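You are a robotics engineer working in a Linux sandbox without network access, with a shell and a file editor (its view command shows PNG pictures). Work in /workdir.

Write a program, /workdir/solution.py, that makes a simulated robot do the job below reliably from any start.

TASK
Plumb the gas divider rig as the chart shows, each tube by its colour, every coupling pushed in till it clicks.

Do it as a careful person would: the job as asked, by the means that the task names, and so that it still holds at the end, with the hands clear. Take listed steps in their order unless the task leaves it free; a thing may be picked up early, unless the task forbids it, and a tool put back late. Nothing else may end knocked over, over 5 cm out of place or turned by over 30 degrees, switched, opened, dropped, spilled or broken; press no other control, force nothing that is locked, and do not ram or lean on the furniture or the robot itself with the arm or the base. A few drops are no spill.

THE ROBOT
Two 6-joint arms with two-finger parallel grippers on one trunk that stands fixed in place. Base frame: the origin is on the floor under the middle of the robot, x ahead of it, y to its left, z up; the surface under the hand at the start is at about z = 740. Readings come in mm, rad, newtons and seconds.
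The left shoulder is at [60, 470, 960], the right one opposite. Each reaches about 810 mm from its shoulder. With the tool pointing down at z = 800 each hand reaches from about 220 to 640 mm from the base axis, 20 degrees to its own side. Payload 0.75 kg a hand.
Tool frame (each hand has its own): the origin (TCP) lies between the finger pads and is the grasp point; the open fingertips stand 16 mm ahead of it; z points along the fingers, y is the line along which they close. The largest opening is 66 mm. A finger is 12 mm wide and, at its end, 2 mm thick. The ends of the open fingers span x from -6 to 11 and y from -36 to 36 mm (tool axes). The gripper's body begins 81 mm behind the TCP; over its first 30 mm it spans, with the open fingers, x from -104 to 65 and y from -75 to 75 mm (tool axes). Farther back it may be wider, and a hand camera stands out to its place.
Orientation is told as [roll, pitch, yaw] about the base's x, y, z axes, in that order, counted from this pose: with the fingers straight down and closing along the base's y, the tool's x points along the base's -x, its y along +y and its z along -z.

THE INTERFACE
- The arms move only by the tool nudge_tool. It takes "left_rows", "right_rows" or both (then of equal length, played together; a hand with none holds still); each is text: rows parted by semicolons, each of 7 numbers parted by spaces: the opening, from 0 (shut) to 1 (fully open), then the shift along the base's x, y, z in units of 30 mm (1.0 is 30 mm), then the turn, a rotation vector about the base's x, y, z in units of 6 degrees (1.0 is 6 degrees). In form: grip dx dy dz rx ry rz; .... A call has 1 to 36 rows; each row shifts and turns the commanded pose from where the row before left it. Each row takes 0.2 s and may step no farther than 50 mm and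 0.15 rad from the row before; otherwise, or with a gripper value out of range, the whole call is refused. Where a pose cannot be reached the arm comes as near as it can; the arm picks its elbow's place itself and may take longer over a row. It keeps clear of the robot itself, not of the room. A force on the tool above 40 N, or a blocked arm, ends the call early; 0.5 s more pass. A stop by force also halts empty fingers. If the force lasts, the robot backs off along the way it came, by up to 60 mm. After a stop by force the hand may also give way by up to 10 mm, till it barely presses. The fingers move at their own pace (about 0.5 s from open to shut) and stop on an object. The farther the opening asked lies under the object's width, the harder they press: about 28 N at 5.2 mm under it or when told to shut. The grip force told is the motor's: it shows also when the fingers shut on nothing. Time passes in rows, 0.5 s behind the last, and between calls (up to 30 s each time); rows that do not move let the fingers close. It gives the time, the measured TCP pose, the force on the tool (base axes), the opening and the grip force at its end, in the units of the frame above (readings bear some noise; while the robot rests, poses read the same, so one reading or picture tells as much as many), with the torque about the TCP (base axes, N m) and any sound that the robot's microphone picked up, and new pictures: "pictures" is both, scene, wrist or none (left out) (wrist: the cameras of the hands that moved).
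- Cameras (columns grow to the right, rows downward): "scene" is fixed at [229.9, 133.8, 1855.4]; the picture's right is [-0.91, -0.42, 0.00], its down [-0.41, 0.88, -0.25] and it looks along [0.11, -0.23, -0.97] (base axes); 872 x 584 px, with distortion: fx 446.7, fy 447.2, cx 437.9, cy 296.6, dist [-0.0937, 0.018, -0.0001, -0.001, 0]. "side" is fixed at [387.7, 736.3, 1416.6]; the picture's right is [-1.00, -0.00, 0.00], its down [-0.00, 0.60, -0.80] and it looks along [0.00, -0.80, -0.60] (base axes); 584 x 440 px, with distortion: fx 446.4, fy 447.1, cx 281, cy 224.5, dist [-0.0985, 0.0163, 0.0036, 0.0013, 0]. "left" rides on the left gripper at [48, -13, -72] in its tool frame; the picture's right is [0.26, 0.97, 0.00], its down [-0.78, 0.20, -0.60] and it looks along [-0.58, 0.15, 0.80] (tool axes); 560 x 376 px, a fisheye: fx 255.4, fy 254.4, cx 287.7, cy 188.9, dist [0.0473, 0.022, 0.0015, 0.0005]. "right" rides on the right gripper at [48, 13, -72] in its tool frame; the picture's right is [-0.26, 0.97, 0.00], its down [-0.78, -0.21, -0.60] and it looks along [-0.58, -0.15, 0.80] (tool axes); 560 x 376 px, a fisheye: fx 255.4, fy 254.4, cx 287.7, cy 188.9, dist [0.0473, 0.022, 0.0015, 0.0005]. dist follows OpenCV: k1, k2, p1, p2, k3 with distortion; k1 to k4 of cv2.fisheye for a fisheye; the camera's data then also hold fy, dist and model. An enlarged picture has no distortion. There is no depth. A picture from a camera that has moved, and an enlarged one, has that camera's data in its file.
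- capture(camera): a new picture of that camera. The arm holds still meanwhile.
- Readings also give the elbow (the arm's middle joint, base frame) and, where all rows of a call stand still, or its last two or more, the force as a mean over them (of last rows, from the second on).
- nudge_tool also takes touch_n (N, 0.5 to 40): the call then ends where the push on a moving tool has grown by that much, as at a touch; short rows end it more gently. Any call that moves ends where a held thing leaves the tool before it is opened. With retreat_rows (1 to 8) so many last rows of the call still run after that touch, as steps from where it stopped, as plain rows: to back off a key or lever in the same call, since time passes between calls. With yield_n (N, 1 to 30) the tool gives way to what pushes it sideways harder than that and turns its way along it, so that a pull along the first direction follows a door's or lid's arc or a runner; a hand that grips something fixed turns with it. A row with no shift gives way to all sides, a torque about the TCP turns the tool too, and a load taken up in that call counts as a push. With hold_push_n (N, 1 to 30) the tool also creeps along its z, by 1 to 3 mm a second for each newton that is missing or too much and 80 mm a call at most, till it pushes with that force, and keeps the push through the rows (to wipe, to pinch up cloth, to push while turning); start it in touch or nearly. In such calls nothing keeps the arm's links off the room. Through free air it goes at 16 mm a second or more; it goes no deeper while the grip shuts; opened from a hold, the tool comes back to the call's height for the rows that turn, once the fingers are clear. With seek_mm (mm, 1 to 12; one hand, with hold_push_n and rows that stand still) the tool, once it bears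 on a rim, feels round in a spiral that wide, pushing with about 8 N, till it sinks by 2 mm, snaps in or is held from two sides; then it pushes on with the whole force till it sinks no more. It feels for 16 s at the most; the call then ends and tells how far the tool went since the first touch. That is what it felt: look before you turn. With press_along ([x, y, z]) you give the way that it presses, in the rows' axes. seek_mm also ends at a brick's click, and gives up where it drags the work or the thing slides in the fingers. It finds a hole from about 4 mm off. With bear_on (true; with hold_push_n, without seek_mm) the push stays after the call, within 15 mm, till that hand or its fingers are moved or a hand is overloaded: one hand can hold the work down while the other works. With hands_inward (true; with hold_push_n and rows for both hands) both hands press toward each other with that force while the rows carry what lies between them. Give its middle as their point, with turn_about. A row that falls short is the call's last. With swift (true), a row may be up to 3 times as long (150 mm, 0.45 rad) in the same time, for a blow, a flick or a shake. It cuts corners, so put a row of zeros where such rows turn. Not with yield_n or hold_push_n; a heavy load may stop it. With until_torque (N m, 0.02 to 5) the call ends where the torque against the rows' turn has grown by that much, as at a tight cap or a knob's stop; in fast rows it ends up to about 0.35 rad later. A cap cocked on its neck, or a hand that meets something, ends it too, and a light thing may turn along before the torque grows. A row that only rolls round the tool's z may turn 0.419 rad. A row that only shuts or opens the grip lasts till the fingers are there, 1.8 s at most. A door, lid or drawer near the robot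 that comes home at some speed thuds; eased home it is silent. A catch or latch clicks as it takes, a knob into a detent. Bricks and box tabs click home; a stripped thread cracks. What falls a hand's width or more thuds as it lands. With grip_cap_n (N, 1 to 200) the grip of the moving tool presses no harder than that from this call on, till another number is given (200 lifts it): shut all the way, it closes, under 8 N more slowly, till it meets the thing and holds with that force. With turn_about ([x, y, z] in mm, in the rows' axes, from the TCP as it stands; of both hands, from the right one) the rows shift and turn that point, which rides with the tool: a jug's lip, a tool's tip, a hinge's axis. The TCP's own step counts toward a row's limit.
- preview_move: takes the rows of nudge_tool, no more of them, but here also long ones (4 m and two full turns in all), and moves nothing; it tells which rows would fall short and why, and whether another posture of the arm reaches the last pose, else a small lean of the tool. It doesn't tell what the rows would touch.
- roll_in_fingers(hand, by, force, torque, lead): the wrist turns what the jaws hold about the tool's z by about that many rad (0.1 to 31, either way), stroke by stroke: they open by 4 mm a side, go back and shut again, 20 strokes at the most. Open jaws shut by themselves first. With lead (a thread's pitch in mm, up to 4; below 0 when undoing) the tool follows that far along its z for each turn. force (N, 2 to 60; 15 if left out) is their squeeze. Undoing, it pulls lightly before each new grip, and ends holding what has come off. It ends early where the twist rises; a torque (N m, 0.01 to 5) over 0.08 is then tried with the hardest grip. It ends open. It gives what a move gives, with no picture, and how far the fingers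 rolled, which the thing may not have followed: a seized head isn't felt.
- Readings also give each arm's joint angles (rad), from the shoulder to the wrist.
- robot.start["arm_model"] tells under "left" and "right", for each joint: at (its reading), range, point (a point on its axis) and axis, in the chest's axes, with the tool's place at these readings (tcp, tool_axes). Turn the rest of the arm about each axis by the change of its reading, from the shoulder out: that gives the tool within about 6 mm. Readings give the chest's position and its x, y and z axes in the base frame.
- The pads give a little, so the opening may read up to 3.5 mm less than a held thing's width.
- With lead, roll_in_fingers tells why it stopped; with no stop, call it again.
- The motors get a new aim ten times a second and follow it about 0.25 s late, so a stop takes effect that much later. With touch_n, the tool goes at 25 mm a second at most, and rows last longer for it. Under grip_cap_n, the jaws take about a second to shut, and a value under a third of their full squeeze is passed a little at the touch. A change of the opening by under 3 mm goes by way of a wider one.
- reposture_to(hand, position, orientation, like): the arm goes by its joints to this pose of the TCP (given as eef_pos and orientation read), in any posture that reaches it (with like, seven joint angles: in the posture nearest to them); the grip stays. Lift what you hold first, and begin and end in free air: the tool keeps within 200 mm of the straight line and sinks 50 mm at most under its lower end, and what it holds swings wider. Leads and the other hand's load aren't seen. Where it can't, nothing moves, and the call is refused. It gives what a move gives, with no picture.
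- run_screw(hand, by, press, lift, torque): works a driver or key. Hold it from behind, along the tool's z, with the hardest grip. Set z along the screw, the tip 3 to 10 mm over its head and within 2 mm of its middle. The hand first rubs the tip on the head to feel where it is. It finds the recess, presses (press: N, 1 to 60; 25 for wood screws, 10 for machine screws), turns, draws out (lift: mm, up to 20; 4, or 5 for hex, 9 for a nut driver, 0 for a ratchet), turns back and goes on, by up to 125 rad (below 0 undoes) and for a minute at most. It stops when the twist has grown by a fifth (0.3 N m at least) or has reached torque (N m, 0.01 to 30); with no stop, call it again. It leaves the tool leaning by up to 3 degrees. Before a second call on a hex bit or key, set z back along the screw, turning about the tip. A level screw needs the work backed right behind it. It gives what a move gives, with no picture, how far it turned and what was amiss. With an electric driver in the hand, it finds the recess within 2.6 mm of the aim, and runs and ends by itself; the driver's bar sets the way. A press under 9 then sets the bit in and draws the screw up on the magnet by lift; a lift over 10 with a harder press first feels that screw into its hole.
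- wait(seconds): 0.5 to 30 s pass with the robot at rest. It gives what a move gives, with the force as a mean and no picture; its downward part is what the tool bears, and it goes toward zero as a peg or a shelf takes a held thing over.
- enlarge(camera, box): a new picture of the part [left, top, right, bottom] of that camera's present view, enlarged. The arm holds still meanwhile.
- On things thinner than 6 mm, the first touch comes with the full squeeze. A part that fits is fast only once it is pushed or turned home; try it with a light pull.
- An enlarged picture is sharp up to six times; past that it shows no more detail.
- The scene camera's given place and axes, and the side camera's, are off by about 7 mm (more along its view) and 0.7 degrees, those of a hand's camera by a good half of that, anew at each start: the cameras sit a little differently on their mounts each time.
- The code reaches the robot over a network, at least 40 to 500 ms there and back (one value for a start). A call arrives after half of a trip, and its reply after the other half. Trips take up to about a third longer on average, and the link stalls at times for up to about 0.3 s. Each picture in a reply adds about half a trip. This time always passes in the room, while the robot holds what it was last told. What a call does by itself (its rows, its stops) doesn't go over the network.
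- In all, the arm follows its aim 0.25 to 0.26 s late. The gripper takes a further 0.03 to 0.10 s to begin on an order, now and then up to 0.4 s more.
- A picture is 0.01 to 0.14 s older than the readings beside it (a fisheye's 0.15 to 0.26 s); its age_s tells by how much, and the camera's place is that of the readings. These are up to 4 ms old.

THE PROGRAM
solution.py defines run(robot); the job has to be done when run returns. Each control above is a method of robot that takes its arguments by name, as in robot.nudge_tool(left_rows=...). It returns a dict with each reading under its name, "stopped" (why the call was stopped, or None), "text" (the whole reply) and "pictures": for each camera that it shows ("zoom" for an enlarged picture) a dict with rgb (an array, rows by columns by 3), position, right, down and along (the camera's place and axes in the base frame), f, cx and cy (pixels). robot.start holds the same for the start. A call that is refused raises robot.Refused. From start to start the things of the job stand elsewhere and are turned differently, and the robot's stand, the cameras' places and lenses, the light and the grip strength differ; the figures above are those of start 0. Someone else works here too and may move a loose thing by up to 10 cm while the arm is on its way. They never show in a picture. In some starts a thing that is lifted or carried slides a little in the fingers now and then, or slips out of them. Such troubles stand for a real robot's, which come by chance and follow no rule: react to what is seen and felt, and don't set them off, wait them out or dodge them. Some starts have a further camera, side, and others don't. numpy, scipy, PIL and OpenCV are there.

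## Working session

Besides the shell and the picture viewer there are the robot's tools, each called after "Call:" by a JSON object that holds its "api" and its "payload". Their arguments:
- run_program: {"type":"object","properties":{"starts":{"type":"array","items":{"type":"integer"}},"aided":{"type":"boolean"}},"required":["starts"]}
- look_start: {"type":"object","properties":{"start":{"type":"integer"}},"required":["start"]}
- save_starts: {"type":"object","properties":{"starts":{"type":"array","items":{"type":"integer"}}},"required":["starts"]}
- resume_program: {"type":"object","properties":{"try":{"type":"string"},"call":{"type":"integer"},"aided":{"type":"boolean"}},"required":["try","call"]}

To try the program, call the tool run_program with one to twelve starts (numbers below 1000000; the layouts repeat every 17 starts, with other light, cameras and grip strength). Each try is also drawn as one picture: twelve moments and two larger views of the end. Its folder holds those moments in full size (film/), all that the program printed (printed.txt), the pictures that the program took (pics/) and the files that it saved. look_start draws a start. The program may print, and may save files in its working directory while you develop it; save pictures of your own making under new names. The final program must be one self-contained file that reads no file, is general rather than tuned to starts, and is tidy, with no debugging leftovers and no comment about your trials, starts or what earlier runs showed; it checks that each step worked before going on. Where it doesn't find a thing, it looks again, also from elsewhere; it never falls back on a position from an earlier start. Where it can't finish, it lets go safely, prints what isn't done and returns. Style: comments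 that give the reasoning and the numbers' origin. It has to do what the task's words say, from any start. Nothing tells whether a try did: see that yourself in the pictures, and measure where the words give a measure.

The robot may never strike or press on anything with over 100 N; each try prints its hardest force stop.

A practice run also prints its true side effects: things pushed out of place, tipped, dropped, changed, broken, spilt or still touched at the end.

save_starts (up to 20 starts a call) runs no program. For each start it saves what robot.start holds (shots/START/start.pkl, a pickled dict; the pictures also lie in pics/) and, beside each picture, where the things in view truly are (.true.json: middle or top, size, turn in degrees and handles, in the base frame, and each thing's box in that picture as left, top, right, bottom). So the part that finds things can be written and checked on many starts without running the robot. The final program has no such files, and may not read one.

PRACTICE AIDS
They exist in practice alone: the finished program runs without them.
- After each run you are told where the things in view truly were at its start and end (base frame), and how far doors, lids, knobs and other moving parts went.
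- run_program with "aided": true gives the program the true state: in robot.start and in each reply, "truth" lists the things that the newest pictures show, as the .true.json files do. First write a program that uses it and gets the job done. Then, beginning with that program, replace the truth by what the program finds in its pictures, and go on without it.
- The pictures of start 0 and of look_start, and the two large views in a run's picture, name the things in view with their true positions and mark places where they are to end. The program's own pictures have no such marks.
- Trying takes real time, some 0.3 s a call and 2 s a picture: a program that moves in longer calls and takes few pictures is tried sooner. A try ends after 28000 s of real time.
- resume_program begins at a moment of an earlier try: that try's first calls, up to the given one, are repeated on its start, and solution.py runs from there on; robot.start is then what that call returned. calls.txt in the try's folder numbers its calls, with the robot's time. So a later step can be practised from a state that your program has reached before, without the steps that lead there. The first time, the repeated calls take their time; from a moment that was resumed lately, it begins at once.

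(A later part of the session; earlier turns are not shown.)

```bash
cd /workdir && cat src/e_bench.py
```

```text
# ---------------------------------------------------------------------------------------------------------------
# The map of the bench

# See best_match: a free coupling scores over 400, one under two tubes 170 or more, a tangle of tubes under 280.
CLEAR_MATCH, LEAST_MATCH = 300, 140


class Coupling:
    """x: see lying_pose; port: the one that it sits in or is meant for; faint: whether little of it shows."""

    def __init__(self, colour, x, port=None, faint=False):
        self.colour, self.x, self.port, self.faint = colour, x, port, faint
        self.pose = lying_pose(x)
        self.middle = self.pose[0]

    def spine(self):
        """Points along its axis, each with the radius there."""
        return np.array([[*to_world(self.pose, X * s), radius] for low, high, radius in (COLLAR, BODY, STEM)
                         for s in np.arange(low + 2, high, 3)])

    def short_of(self, port):
        """How far it is from being home in a port."""
        return np.linalg.norm(PORTS[port] - to_world(self.pose, X * BODY[1]))


def seated(port):
    return Coupling(COLOUR_OF[port], np.r_[PORTS[port] - X * BODY[1], 0, 0], port)


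def silhouettes(view, couplings):
    """True on the pixels that show these couplings, with 2.5 mm round them for blur and error."""
    image = np.zeros(view.seen.shape, np.uint8)
    for spine in (coupling.spine() for coupling in couplings):
        middles, radii = view.project(spine[:, :3]), (spine[:, 3] + 2.5) * view.scale(spine[:, :3])
        for column, row, radius in np.c_[middles, radii].round().astype(int).tolist():
            cv2.circle(image, (column, row), radius, 1, -1)
    return image > 0


def in_front(points):
    """Whether points lie over the strip of bench before the rig."""
    return (points[..., 0] < -3) & (points[..., 0] > -380) & (abs(points[..., 1] - PORTS[:, 1].mean()) < 650)


def tube_mask(view, colour):
    return (view.verdict(colour) > 0).astype(np.uint8)


def near_views(views, point, count=3, least=0.3):
    """The views that show the surroundings of a point most fully and from nearest."""
    around = point + grid([-24, 0, 24], [-12, 0, 12], [0])
    worth = [sample(view.seen, view.project(around), 0).mean() ** 2 * view.scale(point) for view in views]
    return [views[i] for i in np.argsort(worth)[::-1][:count] if worth[i] > least]


def thick_spots(views, colour):
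    """Places at which all views show this colour much thicker than a tube, the surest first.

    Each comes as two points on one line of sight: that on the bench, and that on which the views agree best.
    """
    depths = [cv2.distanceTransform(cv2.morphologyEx(tube_mask(view, colour), cv2.MORPH_CLOSE, np.ones((3, 3))),
                                    cv2.DIST_L2, 5) for view in views]
    heights = np.arange(LYING, 52, 2.0)
    spots = []
    for view, depth in zip(views, depths):
        pixels = np.argwhere(depth > 2)[:, ::-1]
        core = np.zeros(depth.shape, np.uint8)
        core[depth > 2] = depth[depth > 2] > 4.3 * view.scale(view.at_height(pixels, LYING)) + 0.5
        for pixel in cv2.connectedComponentsWithStats(core)[3][1:]:
            points = view.at_height(pixel, heights[:, None])
            thickness, weight = np.zeros(len(points)), np.full(len(points), 0.3)
            for other, other_depth in zip(views, depths):
                at, scale = other.project(points), other.scale(points)
                counts = abs(sample(other.verdict(colour), at, 0)) * scale ** 2
                thickness += counts * np.minimum(sample(other_depth, at, 0) / scale, BODY[2])
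                weight += counts
            sureness = np.where(in_front(points), thickness / weight - 0.01 * heights, 0)
            if sureness.max() > 3:
                spots.append((sureness.max(), points[[0, sureness.argmax()]]))
    return [points for _, points in sorted(spots, key=lambda spot: -spot[0])]


def match_spot(views, colour, spot):
    """The coupling that best explains a thick spot, as (parameters, agreement)."""
    lying = spot[2] < LYING + 5
    steps = [2.5, 2.5, 0, 7 * DEG, 0] if lying else [2.5, 2.5, 2.5, 7 * DEG, 9 * DEG]
    around = np.array([0, -6, 6])       # a half hidden coupling has its spot off its middle
    trials = grid(spot[0] + around, spot[1] + around, spot[2:], np.arange(-180, 180, 20) * DEG,
                  [0] if lying else np.array([0, -30, 30]) * DEG)
    x = best_match(views[:2], colour, lying_pose, trials, 2.5)[0]
    # Only collar, tube and stem tell the ends apart, so both ways round get their full fit.  Where these hardly
    # show, the stem points at the rig: the tubes' loops lie toward the robot.
    reverse = best_match(views[:2], colour, lying_pose, trials[np.cos(trials[:, 3] - x[3]) < -0.9], 2.5)[0]
    return max((refine_match(views, colour, lying_pose, y, steps) for y in (x, reverse)),
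               key=lambda match: match[1] + 25 * np.cos(match[0][3]))


def seems_empty(views, port):
    """Whether the views show this port without its coupling home in it."""
    home = seated(port)
    near = near_views(views, home.middle, 2, 0.8)
    if not near:
        return False
    x, score = refine_match(near, home.colour, lying_pose, home.x, [3, 1.5, 0, 0, 0])
    print('      seat', home.colour, port, (x - home.x)[:2].round(1), round(score), len(near))  #D
    return score < CLEAR_MATCH or home.x[0] - x[0] > 5


def find_couplings(views, colour, known):
    """The couplings of a colour that the views show besides the known ones; there are two in all."""
    ends = [coupling for coupling in known if coupling.colour == colour]
    if len(ends) == 2:
        return []
    views = [view.without(silhouettes(view, known)) for view in views]
    found, tried = [], [end.middle for end in ends]
    for on_bench, spot in thick_spots(views, colour):
        near = near_views(views, spot)
        if near and len(tried) < 6 and all(np.linalg.norm(spot - other) > 13 for other in tried):
            tried.append(spot)
            match = match_spot(near, colour, on_bench)
            if spot[2] > LYING + 5:
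                # A single view hardly tells the height, so a raised coupling has to fit clearly better.
                raised = match_spot(near, colour, spot)
                match = raised if raised[1] > 1.2 * match[1] or not in_front(match[0]) else match
            found.append(match)
            print('      spot', colour, spot.round(1), found[-1][0][:3].round(1), (found[-1][0][3:] / DEG).round(), round(found[-1][1]), len(near))  #D
    best = list(ends)
    for x, score in sorted(found, key=lambda match: -match[1]):
        # Two couplings don't overlap, even where one lies right behind the other.
        gaps = [np.linalg.norm(other.spine()[:, :3] - x[:3], axis=1).min() for other in best]
        if score > LEAST_MATCH and in_front(x) and min(gaps, default=np.inf) > 10:
            best.append(Coupling(colour, x, faint=score < CLEAR_MATCH))
    return best[len(ends):2]


def trace_tube(views, colour, couplings):
    """Points along a tube: those on one view's lines of sight to it that no other view shows to be empty."""
    verdicts, lines = [], []
    for view in views:
        own = tube_mask(view, colour)
        depth = cv2.GaussianBlur(cv2.distanceTransform(own, cv2.DIST_L2, 5), (0, 0), 0.8)
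        # A patch that doesn't reach beyond the couplings is a speck on one of them, or its brass stem.
        count, patches = cv2.connectedComponents(own)
        true = np.bincount(patches[(own > 0) & ~silhouettes(view, couplings)], minlength=count)[patches] >= 6
        true &= ~silhouettes(view, [coupling for coupling in couplings if coupling.colour == colour])
        pixels = np.argwhere(true & (depth > cv2.dilate(depth, np.ones((3, 3))) - 0.25))[::2, ::-1]
        verdicts.append(cv2.dilate(view.verdict(colour).astype(np.float32), np.ones((3, 3))))
        lines.append(view.at_height(pixels, np.arange(TUBE_RADIUS, 60, 2.0)[:, None, None]))
    points = np.concatenate(lines, 1)
    points = points[:, in_front(points).any(0)]
    # Views that show a point with less than 0.6 pixels to the mm lose a tube in their blur and have no vote.
    votes = np.array([sample(verdict, view.project(points), 0) * (view.scale(points) > 0.6)
                      for view, verdict in zip(views, verdicts)])
    support = np.where(in_front(points) & (votes.min(0) > -0.5), (votes > 0.5).sum(0), 0)
    # Of the heights along one line of sight that most views agree with, take the mean; the bench, if it is among them.
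    best = (support == support.max(0)) & (support >= 2)
    best[0] |= (support[0] == 1) & ~best.any(0)
    best[1:] &= ~best[0]
    keep = best.any(0)
    return (points * best[..., None]).sum(0)[keep] / best.sum(0)[keep, None]


class BenchMap:
    """The couplings and tubes that some views of the bench show."""

    def __init__(self, views, plugged):
        self.views = views  #D
        self.plugged = plugged
        self.couplings = [seated(port) for port in plugged]
        self.loose = []
        # Yellow comes last, when the others' brass stems are known.
        for colour, ports in sorted(CHART.items(), key=lambda tube: tube[0] == 'yellow'):
            ends = find_couplings(views, colour, self.couplings)
            # An end that sticks in one of its ports stays there.  Else the least sum of squared ways along the row
            # takes the left end to the left port, so that the tube doesn't cross itself.
            pairings = (list(zip(ends, free)) for free in itertools.permutations(set(ports) - plugged))
            for end, port in min(pairings, key=lambda pairs: sum(
                    (end.middle[1] - PORTS[port, 1]) ** 2 - 1e6 * (end.short_of(port) < HOME) for end, port in pairs)):
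                end.port = port
            self.loose += ends
            self.couplings += ends
        self.tubes = {colour: trace_tube(views, colour, self.couplings) for colour in CHART}

    def of(self, colour):
        return [coupling for coupling in self.couplings if coupling.colour == colour]

    def partner(self, coupling):
        return next((other for other in self.of(coupling.colour) if other is not coupling), None)

    def foreign(self, coupling):
        """Points along all that is neither this coupling nor its tube."""
        return np.vstack([points for colour, points in self.tubes.items() if colour != coupling.colour]
                         + [other.spine()[:, :3] for other in self.couplings if other is not coupling])

    def others(self, coupling):
        """What else lies about, as two arrays of x, y, z and radius: the tubes, and the other couplings."""
        own = self.tubes[coupling.colour]
        local = to_local(coupling.pose, own)
        # Right beside a coupling, its own colour is its own blur.
        tubes = [own[(abs(local[:, 1]) > 12) | (abs(local[:, 0]) > 40)]]
        tubes += [points for colour, points in self.tubes.items() if colour != coupling.colour]
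        spines = [other.spine() for other in self.couplings if other is not coupling]
        return np.insert(np.vstack(tubes), 3, TUBE_RADIUS, axis=1), np.vstack(spines + [np.zeros((0, 4))])


def side_room(coupling, shift, things):
    """The free width to the left and right of a coupling's axis where the fingers, which lean back, come down."""
    local = to_local((coupling.middle, heading(coupling.x[3])), things[:, :3])
    beside = (local[:, 0] > shift - 11 - 0.8 * local[:, 2].clip(0)) & (local[:, 0] < shift + 10)
    # The second nearest point counts, as a single one may be a stray.
    return np.array([np.sort(np.r_[(abs(local[:, 1]) - things[:, 3])[beside & (side * local[:, 1] > 0)], 50, 50])[1]
                     for side in (1, -1)])


def tube_curve(one, other):
    """Roughly how a tube lies between couplings at two poses: the cubic of its length that leaves both straight."""
    t = np.linspace(0, 1, 50)[:, None]
    weights = np.hstack([(1 - t) ** 3, 3 * t * (1 - t) ** 2, 3 * t * t * (1 - t), t ** 3])
    for handle in range(20, 340, 10):
        ends = np.outer([COLLAR[0], COLLAR[0] - handle], X)
        curve = weights @ np.vstack([to_world(one, ends), to_world(other, ends[::-1])])
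        if np.linalg.norm(np.diff(curve, axis=0), axis=1).sum() > TUBE_LENGTH:
            break
    return curve


def possible_knots(bench):
    """Tubes that lie close together but belong so far apart that, hooked into each other, they would end up taut.

    Each pair comes as the right end of the tube that belongs on the left, the left end of the other, and points
    round the stretch where they may cross.
    """
    for one, other in itertools.permutations(bench.loose, 2):
        facing = (one.port, other.port) == (CHART[one.colour][1], CHART[other.colour][0])
        if facing and PORTS[one.port, 1] - PORTS[other.port, 1] > 150 and bench.partner(one) and bench.partner(other):
            curves = [tube_curve(end.pose, bench.partner(end).pose) for end in (one, other)]
            close = np.vstack([a[cKDTree(b).query(a)[0] < 75] for a, b in (curves, curves[::-1])])
            if len(close):
                yield one, other, close


def crossings(view, upper, lower):
    """Where one colour's tube lies over another's: there the lower one shows in two pieces, parted by the upper."""
    scale = view.scale(view.at_height(view.lens.size / 2, 0))
    pieces = [contour[:, 0] for contour in cv2.findContours(tube_mask(view, lower), cv2.RETR_EXTERNAL,
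                                                            cv2.CHAIN_APPROX_NONE)[0]
              if cv2.contourArea(contour) > 20 * scale ** 2]
    places = []
    for one, other in itertools.combinations(pieces, 2):
        gaps, nearest = cKDTree(one).query(other)
        bridge = np.linspace(other[gaps.argmin()], one[nearest[gaps.argmin()]], 21)
        if gaps.min() < 30 * scale and sample(tube_mask(view, upper), bridge).mean() > 0.35:
            places.append(view.at_height(bridge[10], TUBE_RADIUS))
    return places
```

```bash
cd /workdir && cat src/f_plan.py
```

```text
# ---------------------------------------------------------------------------------------------------------------
# Planning

# How the fingers come down round a coupling: how crowded it is there (0 to 3), the pads' shift along its axis, the
# distances of the left and right fingertip from that axis, their height over the bench, and the ports in use.
Jaws = namedtuple('Jaws', 'crowding shift sides height plugged')
WIDE_JAWS = Jaws(0.0, -2, np.full(2, PICK_OPENING / 2), -1.0, [])
TUG_OPENING = 16.0
COVERED = 2.0               # the crowding from which a tube touches or covers the coupling
# One pick and carry.  held: see held_pose; twist: how far the closing jaws turn the coupling on the bench; goal: the
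# coupling's pose at the end, in the port or, if port is None, on the bench.
Move = namedtuple('Move', 'cost hand held twist goal port')
# A pull on a tube, between two poses of the tool.
Tug = namedtuple('Tug', 'cost hand start goal')
CARRY = 66.0                # a carried coupling passes over the plugged ones, whose tops are at 47 mm
STAND_OFF = 73.0            # and this far from the panels its stem passes behind their collars
LIMITS = (0.55, 1.0)        # of Hand.strain(): easy moves are sought first
LEEWAY = 4.5                # how much of clearance()'s margins may be used up once the port is measured from close by


def choose_jaws(bench, coupling):
    things = np.vstack(bench.others(coupling))
    options, by_panel = [], coupling.middle[0] > -42
    for shift in (-2, -7):              # behind the middle, so that the fingers stay off the panel
        room = side_room(coupling, shift, things)
        crowding = np.interp(room.min(), [4, 7, 12, 18], [3, 1.2, 0.4, 0]) + 0.1 * ((shift < -2) != by_panel)
        # Each fingertip aims at the middle of its gap.  Where there is no gap, it stays above the tube.
        sides = ((room + BODY[2] - 2) / 2).clip(BODY[2] + 1.5, PICK_OPENING / 2)
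        options.append(Jaws(crowding, shift, sides, -1.0 if room.min() > 11 else 3.0, list(bench.plugged)))
    return min(options, key=lambda jaws: jaws.crowding)


def holding(tilt, shift, skew=0.0):
    """The parameters (see held_pose) of a coupling whose axis runs through the pads' middle."""
    return np.r_[PAD - shift * hand_axes(skew, tilt)[0], tilt, skew]


def tool_at(pose, held, twist=0.0):
    """The tool's pose when the coupling that it holds has this pose."""
    return compose((pose[0], rotation(Z * twist) @ pose[1]), invert(held_pose(held)))


def posture_cost(hand, pose, limit, leeway=0.0):
    strain = hand.strain(hand.inverse(pose))
    return 2 * strain ** 2 if strain < limit and clearance(pose) >= -leeway else np.inf


def above(pose):
    """Where the hand pauses before it comes down on this pose; from there its camera sees past the fingertips."""
    return shifted(pose, 15 * pose[1][:, 0] * [1, 1, 0] + Z * (CARRY - LYING))


def descent_cost(hand, pose, limit, opening=0.0, plugged=()):
    """The cost of a posture that the hand comes down on.  The fingers mustn't meet a plugged coupling on the way."""
    cost = posture_cost(hand, pose, limit)
    if np.isinf(cost) or hand.strain(hand.inverse(above(pose))) > 1:
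        return np.inf
    x, y, z = to_world(pose, np.vstack(finger_points(opening, 8))).T
    near = y[(x > COLLAR[0] - BODY[1] - 3) & (z < PORTS[0, 2] + BODY[2])]
    return np.inf if any((abs(near - PORTS[port, 1]) < BODY[2] + 2).any() for port in plugged) else cost


def spread(jaws, twist):
    """The fingertips' distances from a coupling's axis.  One that lies askew between them needs more."""
    return np.maximum(jaws.sides, BODY[2] + 1.5 + 17 * abs(twist))


def pick_cost(hand, pose, held, jaws, limit):
    """The cost of the best posture for a pick, and its twist.  Only at need may the fingers push tubes aside."""
    return min((descent_cost(hand, tool_at(pose, held, twist), limit, spread(jaws, twist).sum(), jaws.plugged)
                + (twist / (30 * DEG)) ** 2, twist) for twist in np.array([0, -10, 10, -20, 20, -35, 35]) * DEG
               if limit >= 1 or (spread(jaws, twist) == jaws.sides).all())


def cheapest(moves):
    return min((move for move in moves if move and np.isfinite(move.cost)), key=lambda move: move.cost, default=None)


def port_move(hand, held, port, limit, leeway=0.0):
    """The best way to stand at a port with a coupling held so, or None.

    A stretched arm reads 30 N of mere friction, near its force stop; rolling the hand toward the shoulder bends it.
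    """
    goals = {roll: (PORTS[port] - X * BODY[1], heading(0, 0, -hand.side * roll * DEG)) for roll in range(-20, 26, 5)}
    return cheapest(Move(posture_cost(hand, tool_at(goal, held), limit, leeway) + abs(roll) / 250, hand, held, 0.0,
                         goal, port) for roll, goal in goals.items() if roll >= 0 or leeway)


def port_moves(hands, port, shift, limit):
    """The moves to a port for each hand and tilt.

    A coupling may turn by 8 degrees in the pads as they shut, so a tilt that would still do then is preferred.
    """
    moves = []
    for hand, tilt in itertools.product(hands, range(20, 46, 5)):
        move = port_move(hand, holding(tilt * DEG, shift), port, limit)
        if move:
            tight = clearance(tool_at(move.goal, holding((tilt - 8) * DEG, shift))) < -LEEWAY
            moves.append(move._replace(cost=move.cost + abs(tilt - 30) / 200 + 0.4 * tight))
    return moves


def direct_move(moves, pose, jaws, limit):
    """The best of these moves for a coupling that lies at this pose, or None."""
    picks = [pick_cost(move.hand, pose, move.held, jaws, limit) for move in moves]
    return cheapest(move._replace(cost=move.cost + cost, twist=twist) for move, (cost, twist) in zip(moves, picks))


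def course(bench, coupling, pose):
    """Points along a coupling and its tube as they would lie if the coupling were taken to this pose."""
    lane, partner = to_world(pose, np.outer(np.arange(-80, 15, 8), X)), bench.partner(coupling)
    return np.vstack([lane, tube_curve(pose, partner.pose)[:-2]]) if partner else lane


def in_the_way(bench, coupling, pose):
    """The other loose couplings that it would then leave no room for a finger; more is needed beside its body."""
    points = course(bench, coupling, pose)
    return [other for other in bench.loose if other is not coupling
            and (np.linalg.norm((points - other.middle)[:, :2], axis=1).min() < 22
                 or np.linalg.norm((to_world(pose, X * BODY[0]) - other.middle)[:2]) < 34)]


def overtakes(bench, coupling, y):
    """How many loose ends a coupling would pass on its way to y that later have to pass back over its tube.

    Two such passes hook two tubes into each other, or twist one round itself.
    """
    sides = np.sign([other.port - coupling.port for other in bench.loose])      # 1 where it belongs on the left
    places = np.array([other.middle[1] for other in bench.loose])
    return ((sides * (coupling.middle[1] - places) > 0) & (sides * np.subtract.outer(y, places) < 10)).sum(-1)


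def parking_spots(bench, coupling, yields_to=None, past=None):
    """Places to lay a coupling down, each as what speaks against it and the pose in which it will come to rest.

    They keep off the future tube of the coupling that it yields to, and lie on the far side of the one to get past.
    """
    spots = grid(np.arange(-190, -69, 20), np.arange(PORTS[-1, 1] - 60, 70, 10), [LYING], [0], [0])
    if past:
        spots = spots[beyond(coupling, past, spots[:, 1])]
    # In the way are the other tubes and couplings, and the lanes before the other empty ports.
    lanes = grid(np.arange(-100, 0, 10), np.delete(PORTS[:, 1], [coupling.port, *bench.plugged]), [0])
    things = [bench.foreign(coupling), lanes]
    if yields_to:
        things.append(course(bench, yields_to, seated(yields_to.port).pose))
    room = cKDTree(np.vstack(things)[:, :2]).query(spots[:, :2], 2)[0][:, 1]
    costs = (np.linalg.norm(spots[:, :3] - coupling.middle, axis=1) / 100 + (36 - room).clip(0) / 6
             + 3 * overtakes(bench, coupling, spots[:, 1]))
    partner = bench.partner(coupling)
    if partner:
        # Once it is let go, its tube springs and turns a coupling away from the other end, by 35 degrees at 220 mm.
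        spots[:, 3] = np.arctan2(spots[:, 1] - partner.middle[1], 0.8 * TUBE_LENGTH)
        slack = max(0.7 * TUBE_LENGTH, span(coupling.colour))
        costs += (np.linalg.norm(spots[:, :3] - partner.middle, axis=1) - slack).clip(0) / 20
    for port in bench.plugged - set(CHART[coupling.colour]):
        # A tube that touches the coupling may get caught with it, and mustn't then be pulled out of its port.
        if (np.linalg.norm(bench.tubes[COLOUR_OF[port]] - coupling.middle, axis=1) < 15).any():
            now = max(0.35 * TUBE_LENGTH, np.linalg.norm(coupling.middle - PORTS[port]))
            costs += (np.linalg.norm(spots[:, :3] - PORTS[port], axis=1) - now).clip(0) / 8
    if past:
        # It has to get past the other's tube, not just its coupling, and so lie no farther ahead.
        costs += (spots[:, 0] - past.middle[0]).clip(0) / 100
    return [(cost + 2.5 * len(in_the_way(bench, coupling, pose)), pose)
            for cost, pose in zip(costs, map(lying_pose, spots))]


def parking_move(hands, bench, coupling, spots, limit, dead_end=1.5):
    """A move to the best of these places, or None.

    dead_end is the added cost of a place from which no hand can take the coupling on to its port.
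    """
    jaws, onward = choose_jaws(bench, coupling), port_moves(hands, coupling.port, WIDE_JAWS.shift, limit)
    # A coupling that points at the robot may be taken the wrong way round, and is then turned by the wrist.
    ways = [Move(abs(tilt - 15) / 200 + skew, hand, holding(tilt * DEG, jaws.shift, skew), 0.0, None, None)
            for hand, tilt, skew in itertools.product(hands, (0, 15, 30, 45), (0, np.pi))]
    picks = list(filter(None, (direct_move([way], coupling.pose, jaws, limit) for way in ways)))
    if not picks or (not onward and np.isinf(dead_end)):
        return None
    # It is best laid down half way to the heading that it will spring to.
    options = [(cost + abs(yaw - rotation_vector(at_rest[1])[2] / 2), yaw, at_rest)
               for cost, at_rest in spots for yaw in np.arange(-60, 61, 20) * DEG]
    best = None
    for cost, yaw, at_rest in sorted(options, key=lambda option: option[0]):
        if best and best.cost <= cost:
            break
        goal = at_rest[0], heading(yaw)
        move = cheapest(pick._replace(cost=pick.cost + descent_cost(pick.hand, tool_at(goal, pick.held), limit))
                        for pick in picks)
        if move:
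            handy = all(direct_move(onward, pose, WIDE_JAWS, limit) for pose in (at_rest, goal))
            best = cheapest([best, move._replace(cost=cost + (0 if handy else dead_end), goal=goal)])
    return best


def tugging_move(hands, bench, coupling):
    """For a coupling that can't be gripped: a pull on the freest piece of tube behind it, or None."""
    tube, others = bench.tubes[coupling.colour], cKDTree(bench.foreign(coupling)[:, :2])
    point, along = to_world(coupling.pose, X * COLLAR[0]), coupling.pose[1][:, 0]
    tugs = []
    for step in range(9):
        # Follow the tube in steps of 14 mm; where it is hidden, straight on.
        piece = tube[np.linalg.norm((tube - point + 14 * along)[:, :2], axis=1) < 9]
        if len(piece) < 3:
            point = point - 14 * along
            continue
        point, along = piece.mean(0), unit((point - piece.mean(0)) * [1, 1, 0])
        pose = point, heading(wrap(2 * np.arctan2(along[1], along[0])) / 2)
        crowding = max(0, 18 - others.query(point[:2], 2)[0][1]) / 3
        # A pull along the tube slackens the rest of it, so the other end stays in its port.
        pull = -50 * unit(along + X * (coupling.middle[0] > -90)) + 8 * Z
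        for hand, tilt, twist in itertools.product(hands, (0, 15, 30, 45), (0, -25, 25)):
            start = tool_at(pose, holding(tilt * DEG, 0), twist * DEG)
            start = shifted(start, Z * (max(WIDE_JAWS.height, point[2] - 15) - fingertip_height(start, 0)))
            goal = shifted(start, pull)
            cost = descent_cost(hand, start, 1, TUG_OPENING, bench.plugged) + descent_cost(hand, goal, 1)
            tugs.append(Tug(cost + crowding + step / 10 + (tilt + abs(twist)) / 60, hand, start, goal))
    return cheapest(tugs)


def beyond(coupling, other, y):
    """Whether y lies on the far side of another coupling, with room for a finger between the two."""
    return np.sign(other.middle[1] - coupling.middle[1]) * (y - other.middle[1]) > 28


def span(colour):
    return np.ptp(PORTS[list(CHART[colour]), 1])


def plugging_move(hands, bench, coupling, limit):
    jaws = choose_jaws(bench, coupling)
    moves = port_moves(hands, coupling.port, jaws.shift, min(limit, 1))
    if coupling.short_of(coupling.port) < HOME:
        return cheapest(moves)
    return direct_move(moves, coupling.pose, jaws, min(limit + 0.2, 1))     # a pick takes less force than a push


def order_cost(bench, coupling):
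    """How much speaks against plugging this coupling in before the others."""
    cost = (choose_jaws(bench, coupling).crowding + 2 * len(in_the_way(bench, coupling, seated(coupling.port).pose))
            + 4 * overtakes(bench, coupling, PORTS[coupling.port, 1]))
    partner, (left, right) = bench.partner(coupling), CHART[coupling.colour]
    if partner in bench.loose:
        # The first end should not drag the second.
        return cost + np.interp(abs(PORTS[coupling.port, 1] - partner.middle[1]) / TUBE_LENGTH, [0.6, 1], [0, 2])
    # A tube that spans far runs nearly taut across the ports in between, so those come first.
    bars = span(coupling.colour) > 0.6 * TUBE_LENGTH and set(range(left + 1, right)) - bench.plugged
    return cost + (20 if bars else -0.5)


def candidates(hands, bench, knots, tries):
    """Pairs of a coupling and a move (or None), the most wanted first.

    A knot is a pair of couplings; it comes undone if the first is lifted over the second.
    """
    def aside(end, **where):
        spots = parking_spots(bench, end, **where)
        return ((end, parking_move(hands, bench, end, spots, limit)) for limit in LIMITS)

    def direct(end, limit):
        # Each time that parking a coupling hasn't helped, its next move may strain the arm more.
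        return plugging_move(hands, bench, end, limit + 0.15 * tries['parked', end.port])

    moves = {end: direct(end, LIMITS[0]) for end in bench.loose}
    costs = {end: (move.cost if move else 1.2) + order_cost(bench, end)
             + 0.7 * (tries['failed', end.port] + tries['tugged', end.port]) for end, move in moves.items()}
    for upper, lower in knots:
        homeward = (lower.middle[1] - upper.middle[1]) * (lower.port - upper.port) > 0
        if homeward and bench.partner(upper) in bench.loose:
            costs[bench.partner(upper)] -= 50       # the tube's other end goes first, which makes room
        elif moves[upper] and beyond(upper, lower, PORTS[upper.port, 1]):
            costs[upper] -= 50
        else:
            yield from aside(upper, past=lower)
    for end in sorted(costs, key=costs.get)[:5]:  #D
        print('   option %.2f' % costs[end], end.colour, end.middle.round(), end.port, moves[end] and (moves[end].hand.name, round(moves[end].cost, 2)), choose_jaws(bench, end).crowding.round(2), [b.colour for b in in_the_way(bench, end, seated(end.port).pose)])  #D
    for end in sorted(costs, key=costs.get):
        port, streak = end.port, tries['streak', end.port]
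        if end.short_of(port) > HOME:
            # What lies in the way is put aside first, but only once.
            for other in in_the_way(bench, end, seated(port).pose):
                if not (tries['parked', other.port] or tries['failed', other.port] or other in sum(knots, ())):
                    yield from aside(other, yields_to=end)
            # A coupling that is covered, or keeps failing where it lies, is drawn out: by its body, else by its tube.
            if streak > 2:
                yield end, tugging_move(hands, bench, end)
            if streak in (2, 4) or (choose_jaws(bench, end).crowding > COVERED and tries['parked', port] < 3):
                yield from aside(end)
        for limit in LIMITS:
            yield end, direct(end, limit)
            yield end, parking_move(hands, bench, end, parking_spots(bench, end), limit, np.inf)
        yield end, tugging_move(hands, bench, end)


def plan(hands, bench, knots, tries):
    """The coupling to move next, and the move."""
    for coupling, move in candidates(hands, bench, knots, tries):
        if move:
            return coupling, move
    raise Setback('no loose coupling is in sight and in reach')
```

```bash
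cd /workdir && cat src/g_skills.py src/h_job.py
```

```text
# ---------------------------------------------------------------------------------------------------------------
# Handling a coupling

EDGE_REACHES = np.array([3, 1.5, 0.8, 0.5])


def lower(hand, pose, heights):
    """Comes down on a pose in stages, each of which makes up for what the one before fell short."""
    for height in heights:
        hand.move(shifted(pose, Z * height), pace=15)
    for _ in range(3):
        hand.move(pose, pace=8, touching=True)
        miss = hand.pose[0] - pose[0]
        if np.linalg.norm(miss[:2]) < 3.5 and miss[2] < 1.8:
            return


def measure_lying(view, coupling):
    """Where a coupling lies exactly, by a close view.  It may stand on its stem, with its tail propped on a tube."""
    colour, pixel = coupling.colour, view.scale(coupling.middle)
    outline = coupling_outline(view, lying_pose, view.seen * ~view.foreign(colour, int(pixel)))
    propped = [np.r_[coupling.x[:2], STEM[2] + STEM[1] * np.sin(dip), coupling.x[3], -dip] for dip in (0.3, 0.6)]
    best, best_share = None, 0.4
    for start in [coupling.x] + propped:
        x, score = refine_match([view], colour, lying_pose, start, [4, 4, 0, 7 * DEG, 0])
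        if score > LEAST_MATCH:
            x, found = fit_outline(outline, view.tint(HUES[colour]), x, np.array([5, 5, 2, 8 * DEG, 3 * DEG]),
                                   pixel * EDGE_REACHES, 0.04)
            print('  lying', x[:3].round(1), (x[3:] / DEG).round(1), 'moved', (x - coupling.x)[:3].round(1), len(found), round(score), found.mean().round(2))  #D
            if found.sum() > max(15, best_share * len(found)):
                best, best_share = x, found.mean() + 0.15       # a later guess has to be clearly better
        if best_share >= 1:
            break
    if best is None:
        raise Setback("the %s coupling doesn't show where it was seen" % colour)
    return best


def pick(hand, coupling, move, jaws):
    """Checks from close by where the coupling lies, and shuts the fingers on its body."""
    sides = spread(jaws, move.twist)

    def grasp_pose(x):
        pose = lying_pose(x)
        tool = tool_at(shifted(pose, pose[1][:, 1] * (sides[0] - sides[1]) / 2), move.held, move.twist)
        rise = jaws.height - fingertip_height(tool, sides.sum())
        return shifted(tool, Z * (rise if x[2] < LYING + 6 else max(rise, -2)))

    hand.grip = sides.sum() / FULL_OPENING
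    hand.travel(above(grasp_pose(coupling.x)), rest=2)
    x = measure_lying(hand.zoom(coupling.middle + grid([-42, 42], [-42, 42], [0])), coupling)
    if np.isinf(posture_cost(hand, grasp_pose(x), 1.1, LEEWAY)):
        x[3:] = coupling.x[3:]          # the hand keeps the heading that was planned
    lower(hand, grasp_pose(x), (20,))
    # While a coupling is merely drawn out from under a tube, it does no harm if the fingers catch that too.
    shut(hand, coupling.colour, 2 * TUBE_RADIUS if move.port is None and jaws.crowding > COVERED else 0)


def regrip(hand, coupling, move):
    """Takes hold of a coupling that sticks in its port short of home."""
    tool = tool_at(shifted(move.goal, X * min(0, coupling.middle[0] - move.goal[0][0])), move.held)
    hand.grip = PICK_OPENING / FULL_OPENING
    hand.travel(shifted(tool, 40 * Z - 20 * X))
    lower(hand, tool, (15,))
    shut(hand, coupling.colour)


def shut(hand, colour, spare=0):
    opening = hand.opening
    hand.set_grip(0)
    width = hand.opening
    print('  closed', width)  #D
    # The body is 14.6 mm thick and the pads give by 1 to 3.5 mm; more means that a tube is caught too.
    if not 2 * BODY[2] - 3.5 < width < 2 * BODY[2] + spare:
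        hand.set_grip(opening)
        raise Setback('the fingers shut to %.1f mm on the %s coupling' % (width, colour))


def carry(hand, held, pose):
    """Draws the held coupling back from the panels, raises it and takes it to a pose."""
    middle = to_world(hand.pose, held[:3])
    back, up = X * min(0, -STAND_OFF - middle[0]), Z * max(5, to_world(pose, held[:3])[2] - middle[2])
    via = [shifted(hand.pose, 0.7 * back + 0.3 * up * (middle[2] < 20)), shifted(hand.pose, back + up)]
    # The arm follows late and cuts corners: the pose that is given twice lets it get up before it sets off.
    hand.travel(pose, via + via[-1:], rest=0)


def let_go(hand, opening=PICK_OPENING):
    """Opens the fingers and draws them up and back, along themselves and then straight up."""
    hand.relax()
    hand.set_grip(max(opening, hand.opening))
    pose = hand.pose
    away = Z * 10 - 20 * pose[1][:, 2]
    hand.move(shifted(pose, away), shifted(pose, 1.5 * away + Z * max(10, 40 - pose[0][2])), pace=20, rest=0)


def park(hand, move, covered):
    """Lays the held coupling down at the move's goal.  A covered one stays low, to slip out from under the tube."""
    pose = tool_at(move.goal, move.held)
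    height = LYING + 10 if covered and np.linalg.norm(pose[0] - hand.pose[0]) < 60 else CARRY
    carry(hand, move.held, shifted(pose, Z * (height - LYING)))
    lower(hand, pose, (10,))
    let_go(hand, 24)


def tug(hand, move):
    """Pinches a tube and draws it over the bench."""
    hand.grip = TUG_OPENING / FULL_OPENING
    hand.travel(above(move.start))
    lower(hand, move.start, (20,))
    hand.set_grip(0)
    print('  closed', hand.opening)  #D
    if hand.opening > 2 * TUBE_RADIUS:
        hand.set_grip(TUG_OPENING)
        raise Setback('the fingers caught more than one tube')
    hand.move(shifted(move.start, 8 * Z), move.goal, pace=10)
    let_go(hand, TUG_OPENING)


class Insertion:
    """Aims the held coupling at its port and pushes it in till it clicks."""

    def __init__(self, move):
        self.hand, self.held, self.port = move.hand, move.held, move.port
        self.colour, self.mouth, self.axes = COLOUR_OF[move.port], PORTS[move.port], move.goal[1]

    def at(self, depth):
        """The tool's pose when the stem's tip is this deep in the port."""
        return tool_at((self.mouth + X * (depth - STEM[1]), self.axes), self.held)

    @property
    def tip(self):
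        """Where the stem's tip is, from the port's mouth."""
        return to_world(compose(self.hand.pose, held_pose(self.held)), X * STEM[1]) - self.mouth

    @property
    def inside(self):
        return self.tip[0] > 3 and np.linalg.norm(self.tip[1:]) < RING_RADIUS

    def sight(self):
        """Measures in one enlarged picture how the coupling sits in the fingers and where the port is."""
        hand = self.hand
        around = to_world(compose(hand.pose, held_pose(self.held)), grid([-26, 28], [-11, 11], [-11, 11]))
        view = hand.zoom(np.vstack([around, self.mouth + grid([0], [-19, 19], [-19, 19])]))

        def pose_of(x):
            return compose(view.tool, held_pose(x))

        start, score = refine_match([view], self.colour, pose_of, self.held, [3, 0, 3, 8 * DEG, 0])
        outline = coupling_outline(view, pose_of, view.beyond_fingers([-hand.side]))
        fits = [fit_outline(outline, view.tint(HUES[self.colour]), x, np.array([4, 0.4, 3, 8 * DEG, 1.5 * DEG]),
                            view.scale(pose_of(x)[0]) * EDGE_REACHES, 0.04, x * [1, 0, 1, 1, 0])
                for x in (self.held, start)]
        held, found = max(fits, key=lambda fit: fit[1].mean())
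        print('  held', [(f[0][:3].round(1), (f[0][3:] / DEG).round(1), f[1].mean().round(2)) for f in fits], start[:3].round(1), round(start[3] / DEG), round(score))  #D
        if found.mean() < 0.4:
            raise Setback("the %s coupling doesn't show properly in the fingers" % self.colour)
        self.held = held
        parts = [(COLLAR[0], BODY[1] + 0.5, BODY[2] + 0.2), (STEM[0], STEM[1] + 0.5, STEM[2] + 0.5)]
        mouth, count = fit_port(view, PORTS[self.port],
                                lambda pixels: part_in_sight(view, pose_of(held), pixels, parts) >= 0)
        print('  port', (mouth - PORTS[self.port]).round(1), count)  #D
        # Where too little of the port shows, the survey's place for it stands: that is good to about a millimetre.
        if count >= 15:
            self.mouth = mouth

    def aim(self):
        """Comes up to the port, looking and correcting on the way."""
        hand = self.hand
        for gap in (24, 13):
            hand.move(self.at(-gap), pace=15, rest=2)
            self.sight()
            if np.isinf(posture_cost(hand, self.at(HOME), 1.1, LEEWAY)):
                move = port_move(hand, self.held, self.port, 1.1, LEEWAY)
                if not move:
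                    raise Setback('the %s coupling has slid too far in the fingers' % self.colour)
                self.axes = move.goal[1]
                hand.move(self.at(-gap), pace=15)
        for gap in (6, 4, 3):
            hand.move(self.at(-gap), pace=8)
            print('  tip', self.tip.round(1))  #D
            if np.linalg.norm(self.tip[1:]) < 1.8:
                break

    def enter(self):
        """Slides the stem in as far as it goes freely: 7 mm."""
        self.hand.move(self.at(7), pace=4, touching=True)
        print('  enter', self.tip.round(1))  #D
        if self.inside:
            self.mouth = self.mouth + self.tip * [0, 0.5, 0.5]      # the bore has guided the stem

    def force(self, forces):
        """Pushes, or pulls, ever harder, till the coupling clicks or is outside the port."""
        try:
            if not self.inside:
                self.enter()
            for force in forces:
                self.hand.press(self.at(self.tip[0]), X * force)
                if self.hand.clicked or not self.inside:
                    break
        except Setback as setback:
            print('At %s, %s' % (PORT_NAMES[self.port], setback))
        self.hand.relax()

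    def run(self):
        hand = self.hand
        if not self.inside:
            carry(hand, self.held, shifted(self.at(STEM[1] - STAND_OFF), Z * (CARRY - self.mouth[2])))
        hand.clicked = False
        for attempt in range(4):
            # A coupling that is half in may have slid back in the fingers, or sit cocked.
            self.sight() if self.inside else self.aim()
            # Seal and latch take 16 to 26 N, and more if the tube pulls sideways.
            self.force((10, 17, 22, 25, 28, 32, 37, 42))
            if not hand.clicked and self.inside and attempt % 2:
                self.force((-12, -17, -21))         # a latched coupling bears that: it begins to give at 26 N
            if hand.clicked:
                print('  home', self.tip.round(1))  #D
                return
        raise Setback("the %s coupling doesn't click in %s" % (self.colour, PORT_NAMES[self.port]))


def free_hand(hand):
    """After a setback: lays down what the hand still holds, unless that sticks in a port, and draws the hand up."""
    pads = to_world(hand.pose, PAD)
    if hand.grip == 0 and hand.opening > TUBE_RADIUS and np.linalg.norm(PORTS - pads, axis=1).min() > STEM[1] - 3:
        pose = shifted(hand.pose, X * min(0, -STAND_OFF - pads[0]))
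        drop = Z * (2 - fingertip_height(pose, hand.opening))
        pose = max((shifted(pose, -X * back) for back in (0, 20, 40, 60)),
                   key=lambda pose: min(0, clearance(shifted(pose, drop))))
        try:
            hand.move(pose, pace=10)
            lower(hand, shifted(pose, drop), (12,))
        except Setback as setback:
            print('While laying down,', setback)
    if hand.pose[0][2] < CARRY + 30:
        let_go(hand, 24)


# ---------------------------------------------------------------------------------------------------------------
# The job

class Job:
    # The spots that the hands look down on, and from what height: 130 mm apart and staggered, so that each place
    # shows in two or three views from different sides.  The second row is for when a coupling isn't found.
    STATIONS = [((-65, -175)[k % 2], 60 - 130 * k, (160, 185)[k % 2]) for k in range(8)]
    SECOND_ROW = [((-100, -260)[k % 2], 190 - 120 * k, 200) for k in range(10)]
    MOST_STEPS, MOST_SETBACKS = 45, 14

    def __init__(self, robot):
        self.robot = robot
        self.hands = [Hand(robot, name) for name in ('left', 'right')]
        self.unsurveyed = {hand: View(hand, robot.start['pictures'][hand.name]) for hand in self.hands}
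        self.active = self.hands[0]
        self.views = {}                 # by station, as long as nothing near it has been moved
        self.plugged = set()            # ports
        self.apart = set()              # pairs of colours whose tubes were seen not to be hooked
        self.tries = Counter()

    def use(self, hand):
        self.hands[hand is self.hands[0]].stand_aside()
        self.active = hand
        return hand

    def calibrate(self):
        for hand, first_view in list(self.unsurveyed.items()):
            Survey(self.use(hand)).run(first_view)
            del self.unsurveyed[hand]
            self.look([station for station in self.STATIONS if self.hand_for(station) is hand])
            import pickle; pickle.dump({h.name: (h.offsets, h.mount, h.shoulder) for h in self.hands}, open('cal.pkl', 'wb'))  #D

    def hand_for(self, spot):
        """The hand on whose side of the robot a spot lies."""
        left, right = self.hands
        return left if spot[1] > left.shoulder[0][1] - left.told_shoulder[1] else right

    def look(self, stations):
        """Takes the views that are missing from these stations."""
        for hand in sorted(self.hands, key=lambda hand: hand is not self.active):
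            own = sorted((s for s in stations if s not in self.views and self.hand_for(s) is hand), key=lambda s: s[1])
            if own and hand.pose[0][1] > (own[0][1] + own[-1][1]) / 2:
                own.reverse()
            for station in own:
                pose = hand.overlook(station[:2], station[2])
                try:
                    if pose and self.tries['stopped', station] < 2:
                        self.views[station] = self.use(hand).look_from(pose)
                except Setback:
                    self.tries['stopped', station] += 1
                    raise

    def forget(self, places):
        """Gives up what the views show of the stretch of bench over which a tube is about to move."""
        low, high = min(places), max(places)
        self.views = {station: view.without(view.strip(low - 100, high + 100)) for station, view in self.views.items()
                      if not low - 200 < station[1] < high + 200}

    def map_bench(self):
        """Maps the bench.  If something is amiss, it looks again everywhere, and then from other places too."""
        for attempt in range(3):
            if attempt == 1:
                self.views.clear()
            self.look(self.STATIONS + self.SECOND_ROW * (attempt == 2))
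            views = list(self.views.values())
            doubtful = {port for port in self.plugged if seems_empty(views, port)}
            bench = BenchMap(views, self.plugged - doubtful)
            misled = any(end.faint and self.tries['failed', end.port] for end in bench.loose)
            if len(bench.couplings) == len(PORTS) and not misled and (attempt or not doubtful):
                break
        # The click stands unless both ends of the tube are seen elsewhere.
        for port in doubtful:
            if sum(end.short_of(port) > 7 for end in bench.of(COLOUR_OF[port])) == 2:
                print('The %s coupling has come out of %s.' % (COLOUR_OF[port], PORT_NAMES[port]))
                self.plugged.remove(port)
        if bench.plugged != self.plugged:
            bench = BenchMap(views, set(self.plugged))
        import off; cv2.imwrite('map%03d.png' % self.robot.n, off.drawmap(bench, 1.0))  #D
        return bench

    def knots(self, bench):
        """Looks from high up where tubes may be hooked, and gives for each knot the upper and the lower tube's end."""
        for one, other, close in possible_knots(bench):
            pair, swapped = (one.colour, other.colour), one.middle[1] < other.middle[1]
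            hand = self.hand_for(close.mean(0))
            pose = hand.overlook((close.min(0) + close.max(0))[:2] / 2, 290)
            if not pose or self.tries[pair] > 5 or (pair in self.apart and not swapped):
                continue
            self.tries[pair] += 1
            self.use(hand).travel(pose, rest=2)
            view = hand.zoom(np.vstack([close + margin for margin in grid([-25, 25], [-40, 40], [0])]))
            ends = one, other
            # Each crossing as its distance from the two ends, and which of them belongs to the upper tube.
            found = sorted((np.linalg.norm(place - (one.middle + other.middle) / 2), k) for k in (0, 1)
                           for place in crossings(view, ends[k].colour, ends[1 - k].colour))
            print('KNOT', self.robot.n, pair, swapped, [(round(d), pair[k]) for d, k in found]); import off; cv2.imwrite('knot%03d.png' % self.robot.n, off.show(view))  #D
            uppers = [k for _, k in found]
            if len(set(uppers)) == 2 or (swapped and uppers):
                self.apart.discard(pair)
                yield ends[uppers[0]], ends[1 - uppers[0]]
            else:
                self.apart.add(pair)

    def step(self, bench):
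        """Moves one coupling: into its port, or to a better place on the bench."""
        coupling, move = plan(self.hands, bench, list(self.knots(bench)), self.tries)
        jaws, hand, port = choose_jaws(bench, coupling), self.use(move.hand), coupling.port
        print('STEP', self.robot.n, 'TUG', coupling.colour, coupling.middle.round(), move.hand.name, move.start[0].round(), move.goal[0].round()) if isinstance(move, Tug) else print('STEP', self.robot.n, coupling.colour, coupling.middle.round(), round(coupling.x[3] / DEG), '->', port, 'park %s %d' % (move.goal[0].round(), round(np.arctan2(move.goal[1][1, 0], move.goal[1][0, 0]) / DEG)) if move.port is None else '', move.hand.name, (move.held[3:] / DEG).round(), round(move.twist / DEG), round(move.cost, 2), jaws.shift, jaws.sides.round(1), jaws.height, flush=True)  #D
        self.forget([move.goal[0][1]] + [end.middle[1] for end in bench.of(coupling.colour)])
        if isinstance(move, Tug):
            self.tries['tugged', port] += 1
            self.tries['streak', port] = 0
            tug(hand, move)
            return
        try:
            if move.port is not None and coupling.short_of(port) < HOME:
                regrip(hand, coupling, move)
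            else:
                pick(hand, coupling, move, jaws)
            if move.port is None:
                park(hand, move, jaws.crowding > COVERED)
                self.tries['parked', port] += 1
            else:
                Insertion(move).run()
                self.plugged.add(port)
                print('The %s tube has clicked into %s.' % (coupling.colour, PORT_NAMES[port]))
                let_go(hand)
        except Setback:
            self.tries.update([('failed', port), ('streak', port)])
            raise
        self.tries['streak', port] = 0

    def run(self):
        for _ in range(self.MOST_STEPS):
            try:
                self.calibrate()
                if len(self.plugged) == len(PORTS):
                    self.views.clear()          # the last look takes in every port afresh
                bench = self.map_bench()
                if len(self.plugged) == len(PORTS):
                    break
                self.step(bench)
            except Setback as setback:
                print('Setback:', setback)
                self.views.clear()
                persist(free_hand, self.active)
                self.tries['setbacks'] += 1
                if self.tries['setbacks'] == self.MOST_SETBACKS:
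                    break
        for hand in sorted(self.hands, key=lambda hand: hand is not self.active):
            persist(Hand.stand_aside, hand)
        for port in set(COLOUR_OF) - self.plugged:
            print('Not done: the %s tube is not latched in %s.' % (COLOUR_OF[port], PORT_NAMES[port]))
        if len(self.plugged) == len(PORTS):
            print('The rig is plumbed as the chart shows.')


def persist(action, hand):
    """Gives a move that gets a hand clear up to three tries."""
    for _ in range(3):
        try:
            return action(hand)
        except Setback as setback:
            print('While getting clear,', setback)


def run(robot):
    import sys; sys.path.insert(0, '/workdir'); from dev import Log; out = sys.stdout; sys.stdout = open('dbg.txt', 'w', buffering=1); np.set_printoptions(suppress=True, linewidth=250, legacy='1.25'); robot = Log(robot)  #D
    job = Job(robot)
    job.run()
    print(len(job.plugged), 'plugged; setbacks', job.tries['setbacks'], file=out)  #D
```

```bash
cd /workdir && for d in runs/020_start*; do echo $d; grep "^mount\|^survey" $d/dbg.txt; done; cat sum.sh sh.sh; ls runs/020_start36 | head -30; ls runs/020_start36/pics | head
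```

```text
runs/020_start36
mount [ 52.9 -11.3 -76.3] 1.0
survey 44 [0.2  0.75 1.17] [-564.3 -282.7   -2.5] [ 0.14  0.22 -0.4  -0.67  0.21  0.87 -0.67  0.52 -0.16 -0.6   0.02]
mount [ 52.5  15.  -75.1] 0.84375
survey 45 [0.79 1.7  2.05] [-556.9 -282.    -6.9] [-0.14  0.6   0.74 -0.86  0.   -1.99  0.36 -1.73  0.58  0.2   0.17]
runs/020_start37
mount [ 49.2 -13.8 -73.3] 1.0
survey 34 [0.19 0.33 0.41] [-555.9 -232.1    0.6] [-0.09 -0.05 -0.11 -0.16  0.59  0.28  1.18 -1.63 -0.16  0.07 -0.02]
mount [ 49.4  12.2 -69.5] 1.0
survey 42 [0.22 0.43 0.7 ] [-558.9 -235.6   -2.7] [ 0.1   0.23 -0.7  -0.26 -0.52  2.85  2.01 -4.28 -0.17 -0.2  -0.09]
runs/020_start38
mount [ 50.9 -15.7 -70.3] 1.0
survey 44 [0.22 0.45 0.58] [-511.4 -381.7    4.5] [-0.17 -0.35 -0.1   0.89  0.12 -0.03 -0.37 -4.82 -0.16 -0.21 -0.07]
mount [ 48.5  17.7 -77.4] 0.953125
survey 41 [0.28 0.59 0.7 ] [-514.7 -381.4    2.1] [-0.05 -0.17  0.21  0.52 -0.2  -0.77 -0.29 -4.09 -0.07 -0.08 -0.08]
runs/020_start39
mount [ 51.5 -10.7 -69.5] 1.0
survey 44 [0.25 0.64 1.03] [-561.9 -329.7    4. ] [-0.25 -0.35  0.26  0.57  0.34 -1.56 -0.69 -3.93 -0.19 -0.3  -0.08]
mount [ 53.4   9.5 -81.6] 1.0
survey 42 [0.39 1.54 2.02] [-563.6 -329.6    1. ] [-0.27 -0.09  0.41 -0.02  0.11 -1.53 -0.14 -0.03  0.2  -0.16 -0.1 ]
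runs/020_start40
mount [ 48.2 -16.3 -70.3] 0.984375
survey 44 [0.27 0.47 0.79] [-566.7 -281.8    0.8] [-0.05 -0.07 -0.65  0.46 -0.32  1.53 -1.11 -0.75 -0.29 -0.11 -0.03]
mount [ 50.5  11.7 -73.6] 1.0
survey 43 [0.28 0.49 1.57] [-563.4 -283.7    2.2] [ 0.22 -0.19 -0.36  0.43  0.03  1.5  -0.36 -1.5   0.14 -0.17 -0.05]
runs/020_start41
mount [ 47.5 -16.6 -71.3] 0.984375
survey 40 [0.23 0.39 0.64] [-564.8 -278.7    0.3] [-0.38 -0.02  0.8   0.08 -0.04 -3.   -0.66 -3.99 -0.12 -0.09 -0.06]
mount [ 57.9  10.  -75.4] 0.875
survey 48 [0.4  0.86 1.72] [-569.7 -283.1    0.9] [ 0.12 -0.08 -0.96  0.3  -0.33  2.85 -1.36 -0.62 -0.02 -0.52 -0.02]
runs/020_start44
mount [ 48.4 -10.8 -71.1] 1.0
survey 42 [0.37 0.78 1.09] [-558.5 -330.6    3.3] [ 0.03 -0.28  0.35  0.39  0.31 -1.2   0.72  0.87 -0.    0.3  -0.01]
mount [ 41.8   9.1 -70.4] 0.90625
survey 35 [0.25 0.42 0.59] [-569.3 -333.2    0.8] [-0.01 -0.07 -0.73  0.04  0.06  2.34 -2.    3.54 -0.11 -0.03 -0.01]
runs/020_start45
mount [ 52.6 -14.3 -73.3] 1.0
survey 43 [0.35 1.42 3.45] [-560.2 -279.8    3. ] [-0.22 -0.26  0.73  0.24  0.52 -2.63 -0.3   2.61  0.13 -0.22  0.09]
mount [ 49.4  14.5 -73.5] 1.0
survey 41 [0.32 0.64 0.91] [-562.6 -287.7   -0.4] [ 0.18  0.03 -1.68  0.25 -0.61  5.67  0.95 -1.83 -0.09 -0.23 -0.04]
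runs/020_start48
mount [ 45.9 -11.8 -68.6] 1.0
survey 41 [0.22 0.46 0.73] [-562.9 -283.4    1.7] [ 0.03 -0.15 -0.76  0.64 -0.5   2.39  0.39 -4.33 -0.    0.07 -0.01]
mount [ 51.5  14.1 -82.3] 1.0
survey 42 [0.28 0.54 1.07] [-562.1 -279.1    1.7] [-0.3  -0.15  0.63  0.42 -0.15 -2.46  0.49  0.69  0.07 -0.49 -0.  ]
runs/020_start49
mount [ 44.7  -9.7 -65.8] 0.984375
survey 41 [0.28 0.45 0.98] [-517.5 -333.1   -0.5] [ 0.08  0.04 -0.78  0.03 -0.14  1.99 -1.19 -1.85 -0.11 -0.21 -0.11]
mount [ 56.3  15.3 -78.6] 0.984375
survey 46 [0.32 0.59 0.81] [-513.5 -333.3    1.9] [ 0.06 -0.15 -0.47  0.13  0.33  1.42 -0.78  0.49 -0.05 -0.19 -0.08]
runs/020_start50
mount [ 46.8 -13.1 -73.2] 1.0
survey 38 [0.23 0.67 1.04] [-516.1 -333.     2.7] [ 0.09 -0.21 -0.85  0.59 -0.12  2.22 -1.28  0.22  0.09 -0.1  -0.01]
mount [ 42.8  10.6 -66. ] 1.0
survey 35 [0.32 0.67 0.77] [-510.6 -333.8    0.7] [ 0.04 -0.06 -0.32 -0.06  0.18  1.76  0.35 -1.9  -0.3  -0.33 -0.1 ]
runs/020_start51
mount [ 47.4 -14.  -69.2] 1.0
survey 42 [0.23 0.49 0.65] [-563.6 -330.9   -0.4] [ 0.1   0.04  0.01 -0.23  0.1  -0.41 -0.36  0.69  0.18 -0.29 -0.01]
mount [ 57.4  14.9 -76.1] 1.0
survey 49 [0.2  0.4  0.65] [-560.9 -333.3   -1.7] [ 0.13  0.15 -0.74 -0.09 -0.36  2.09  1.3  -0.32  0.22 -0.2  -0.01]
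#!/bin/sh
# one line per step
/workdir/sh.sh "$1/dbg.txt" | awk '
/^STEP/{printf "\n%s |",$0;next}
/^ lying/{printf " L%s/%s",$(NF-1),$NF;next}
/^ closed/{printf " c%s",$2;next}
/^ enter/{printf " e%s %s %s",$2,$3,$4;next}
/ press /{printf " p%d",$3;next}
/^ home/{printf " HOME%s",$2;next}
/^KNOT/{printf "\n   %s",$0}
/^(At |Setback|While|The .* out of|Not|NOT)/{printf "\n   !! %s",$0}
END{print ""}'
#!/bin/sh
# compact view of a debug log
sed 's/band \[[^]]*\]//; s/np.float64//g; s/array//g; s/  */ /g; s/\[ /[/g; s/stopped in row \([0-9]*\) ([a-z]* hand): the force on the tool passed its limit at/FSTOP/; s/(the readings are.*measured one//' "$@"
cal.pkl
calls.txt
dbg.txt
film
film.png
log.pkl
map024.png
map090.png
map117.png
map144.png
map173.png
map202.png
map265.png
map284.png
map319.png
map334.png
map360.png
map394.png
map422.png
map446.png
map466.png
map502.png
map543.png
pics
printed.txt
solution.py
000_left.json
000_left.png
000_right.json
000_right.png
000_scene.json
000_scene.png
000_side.json
000_side.png
002_left.json
002_left.png
```

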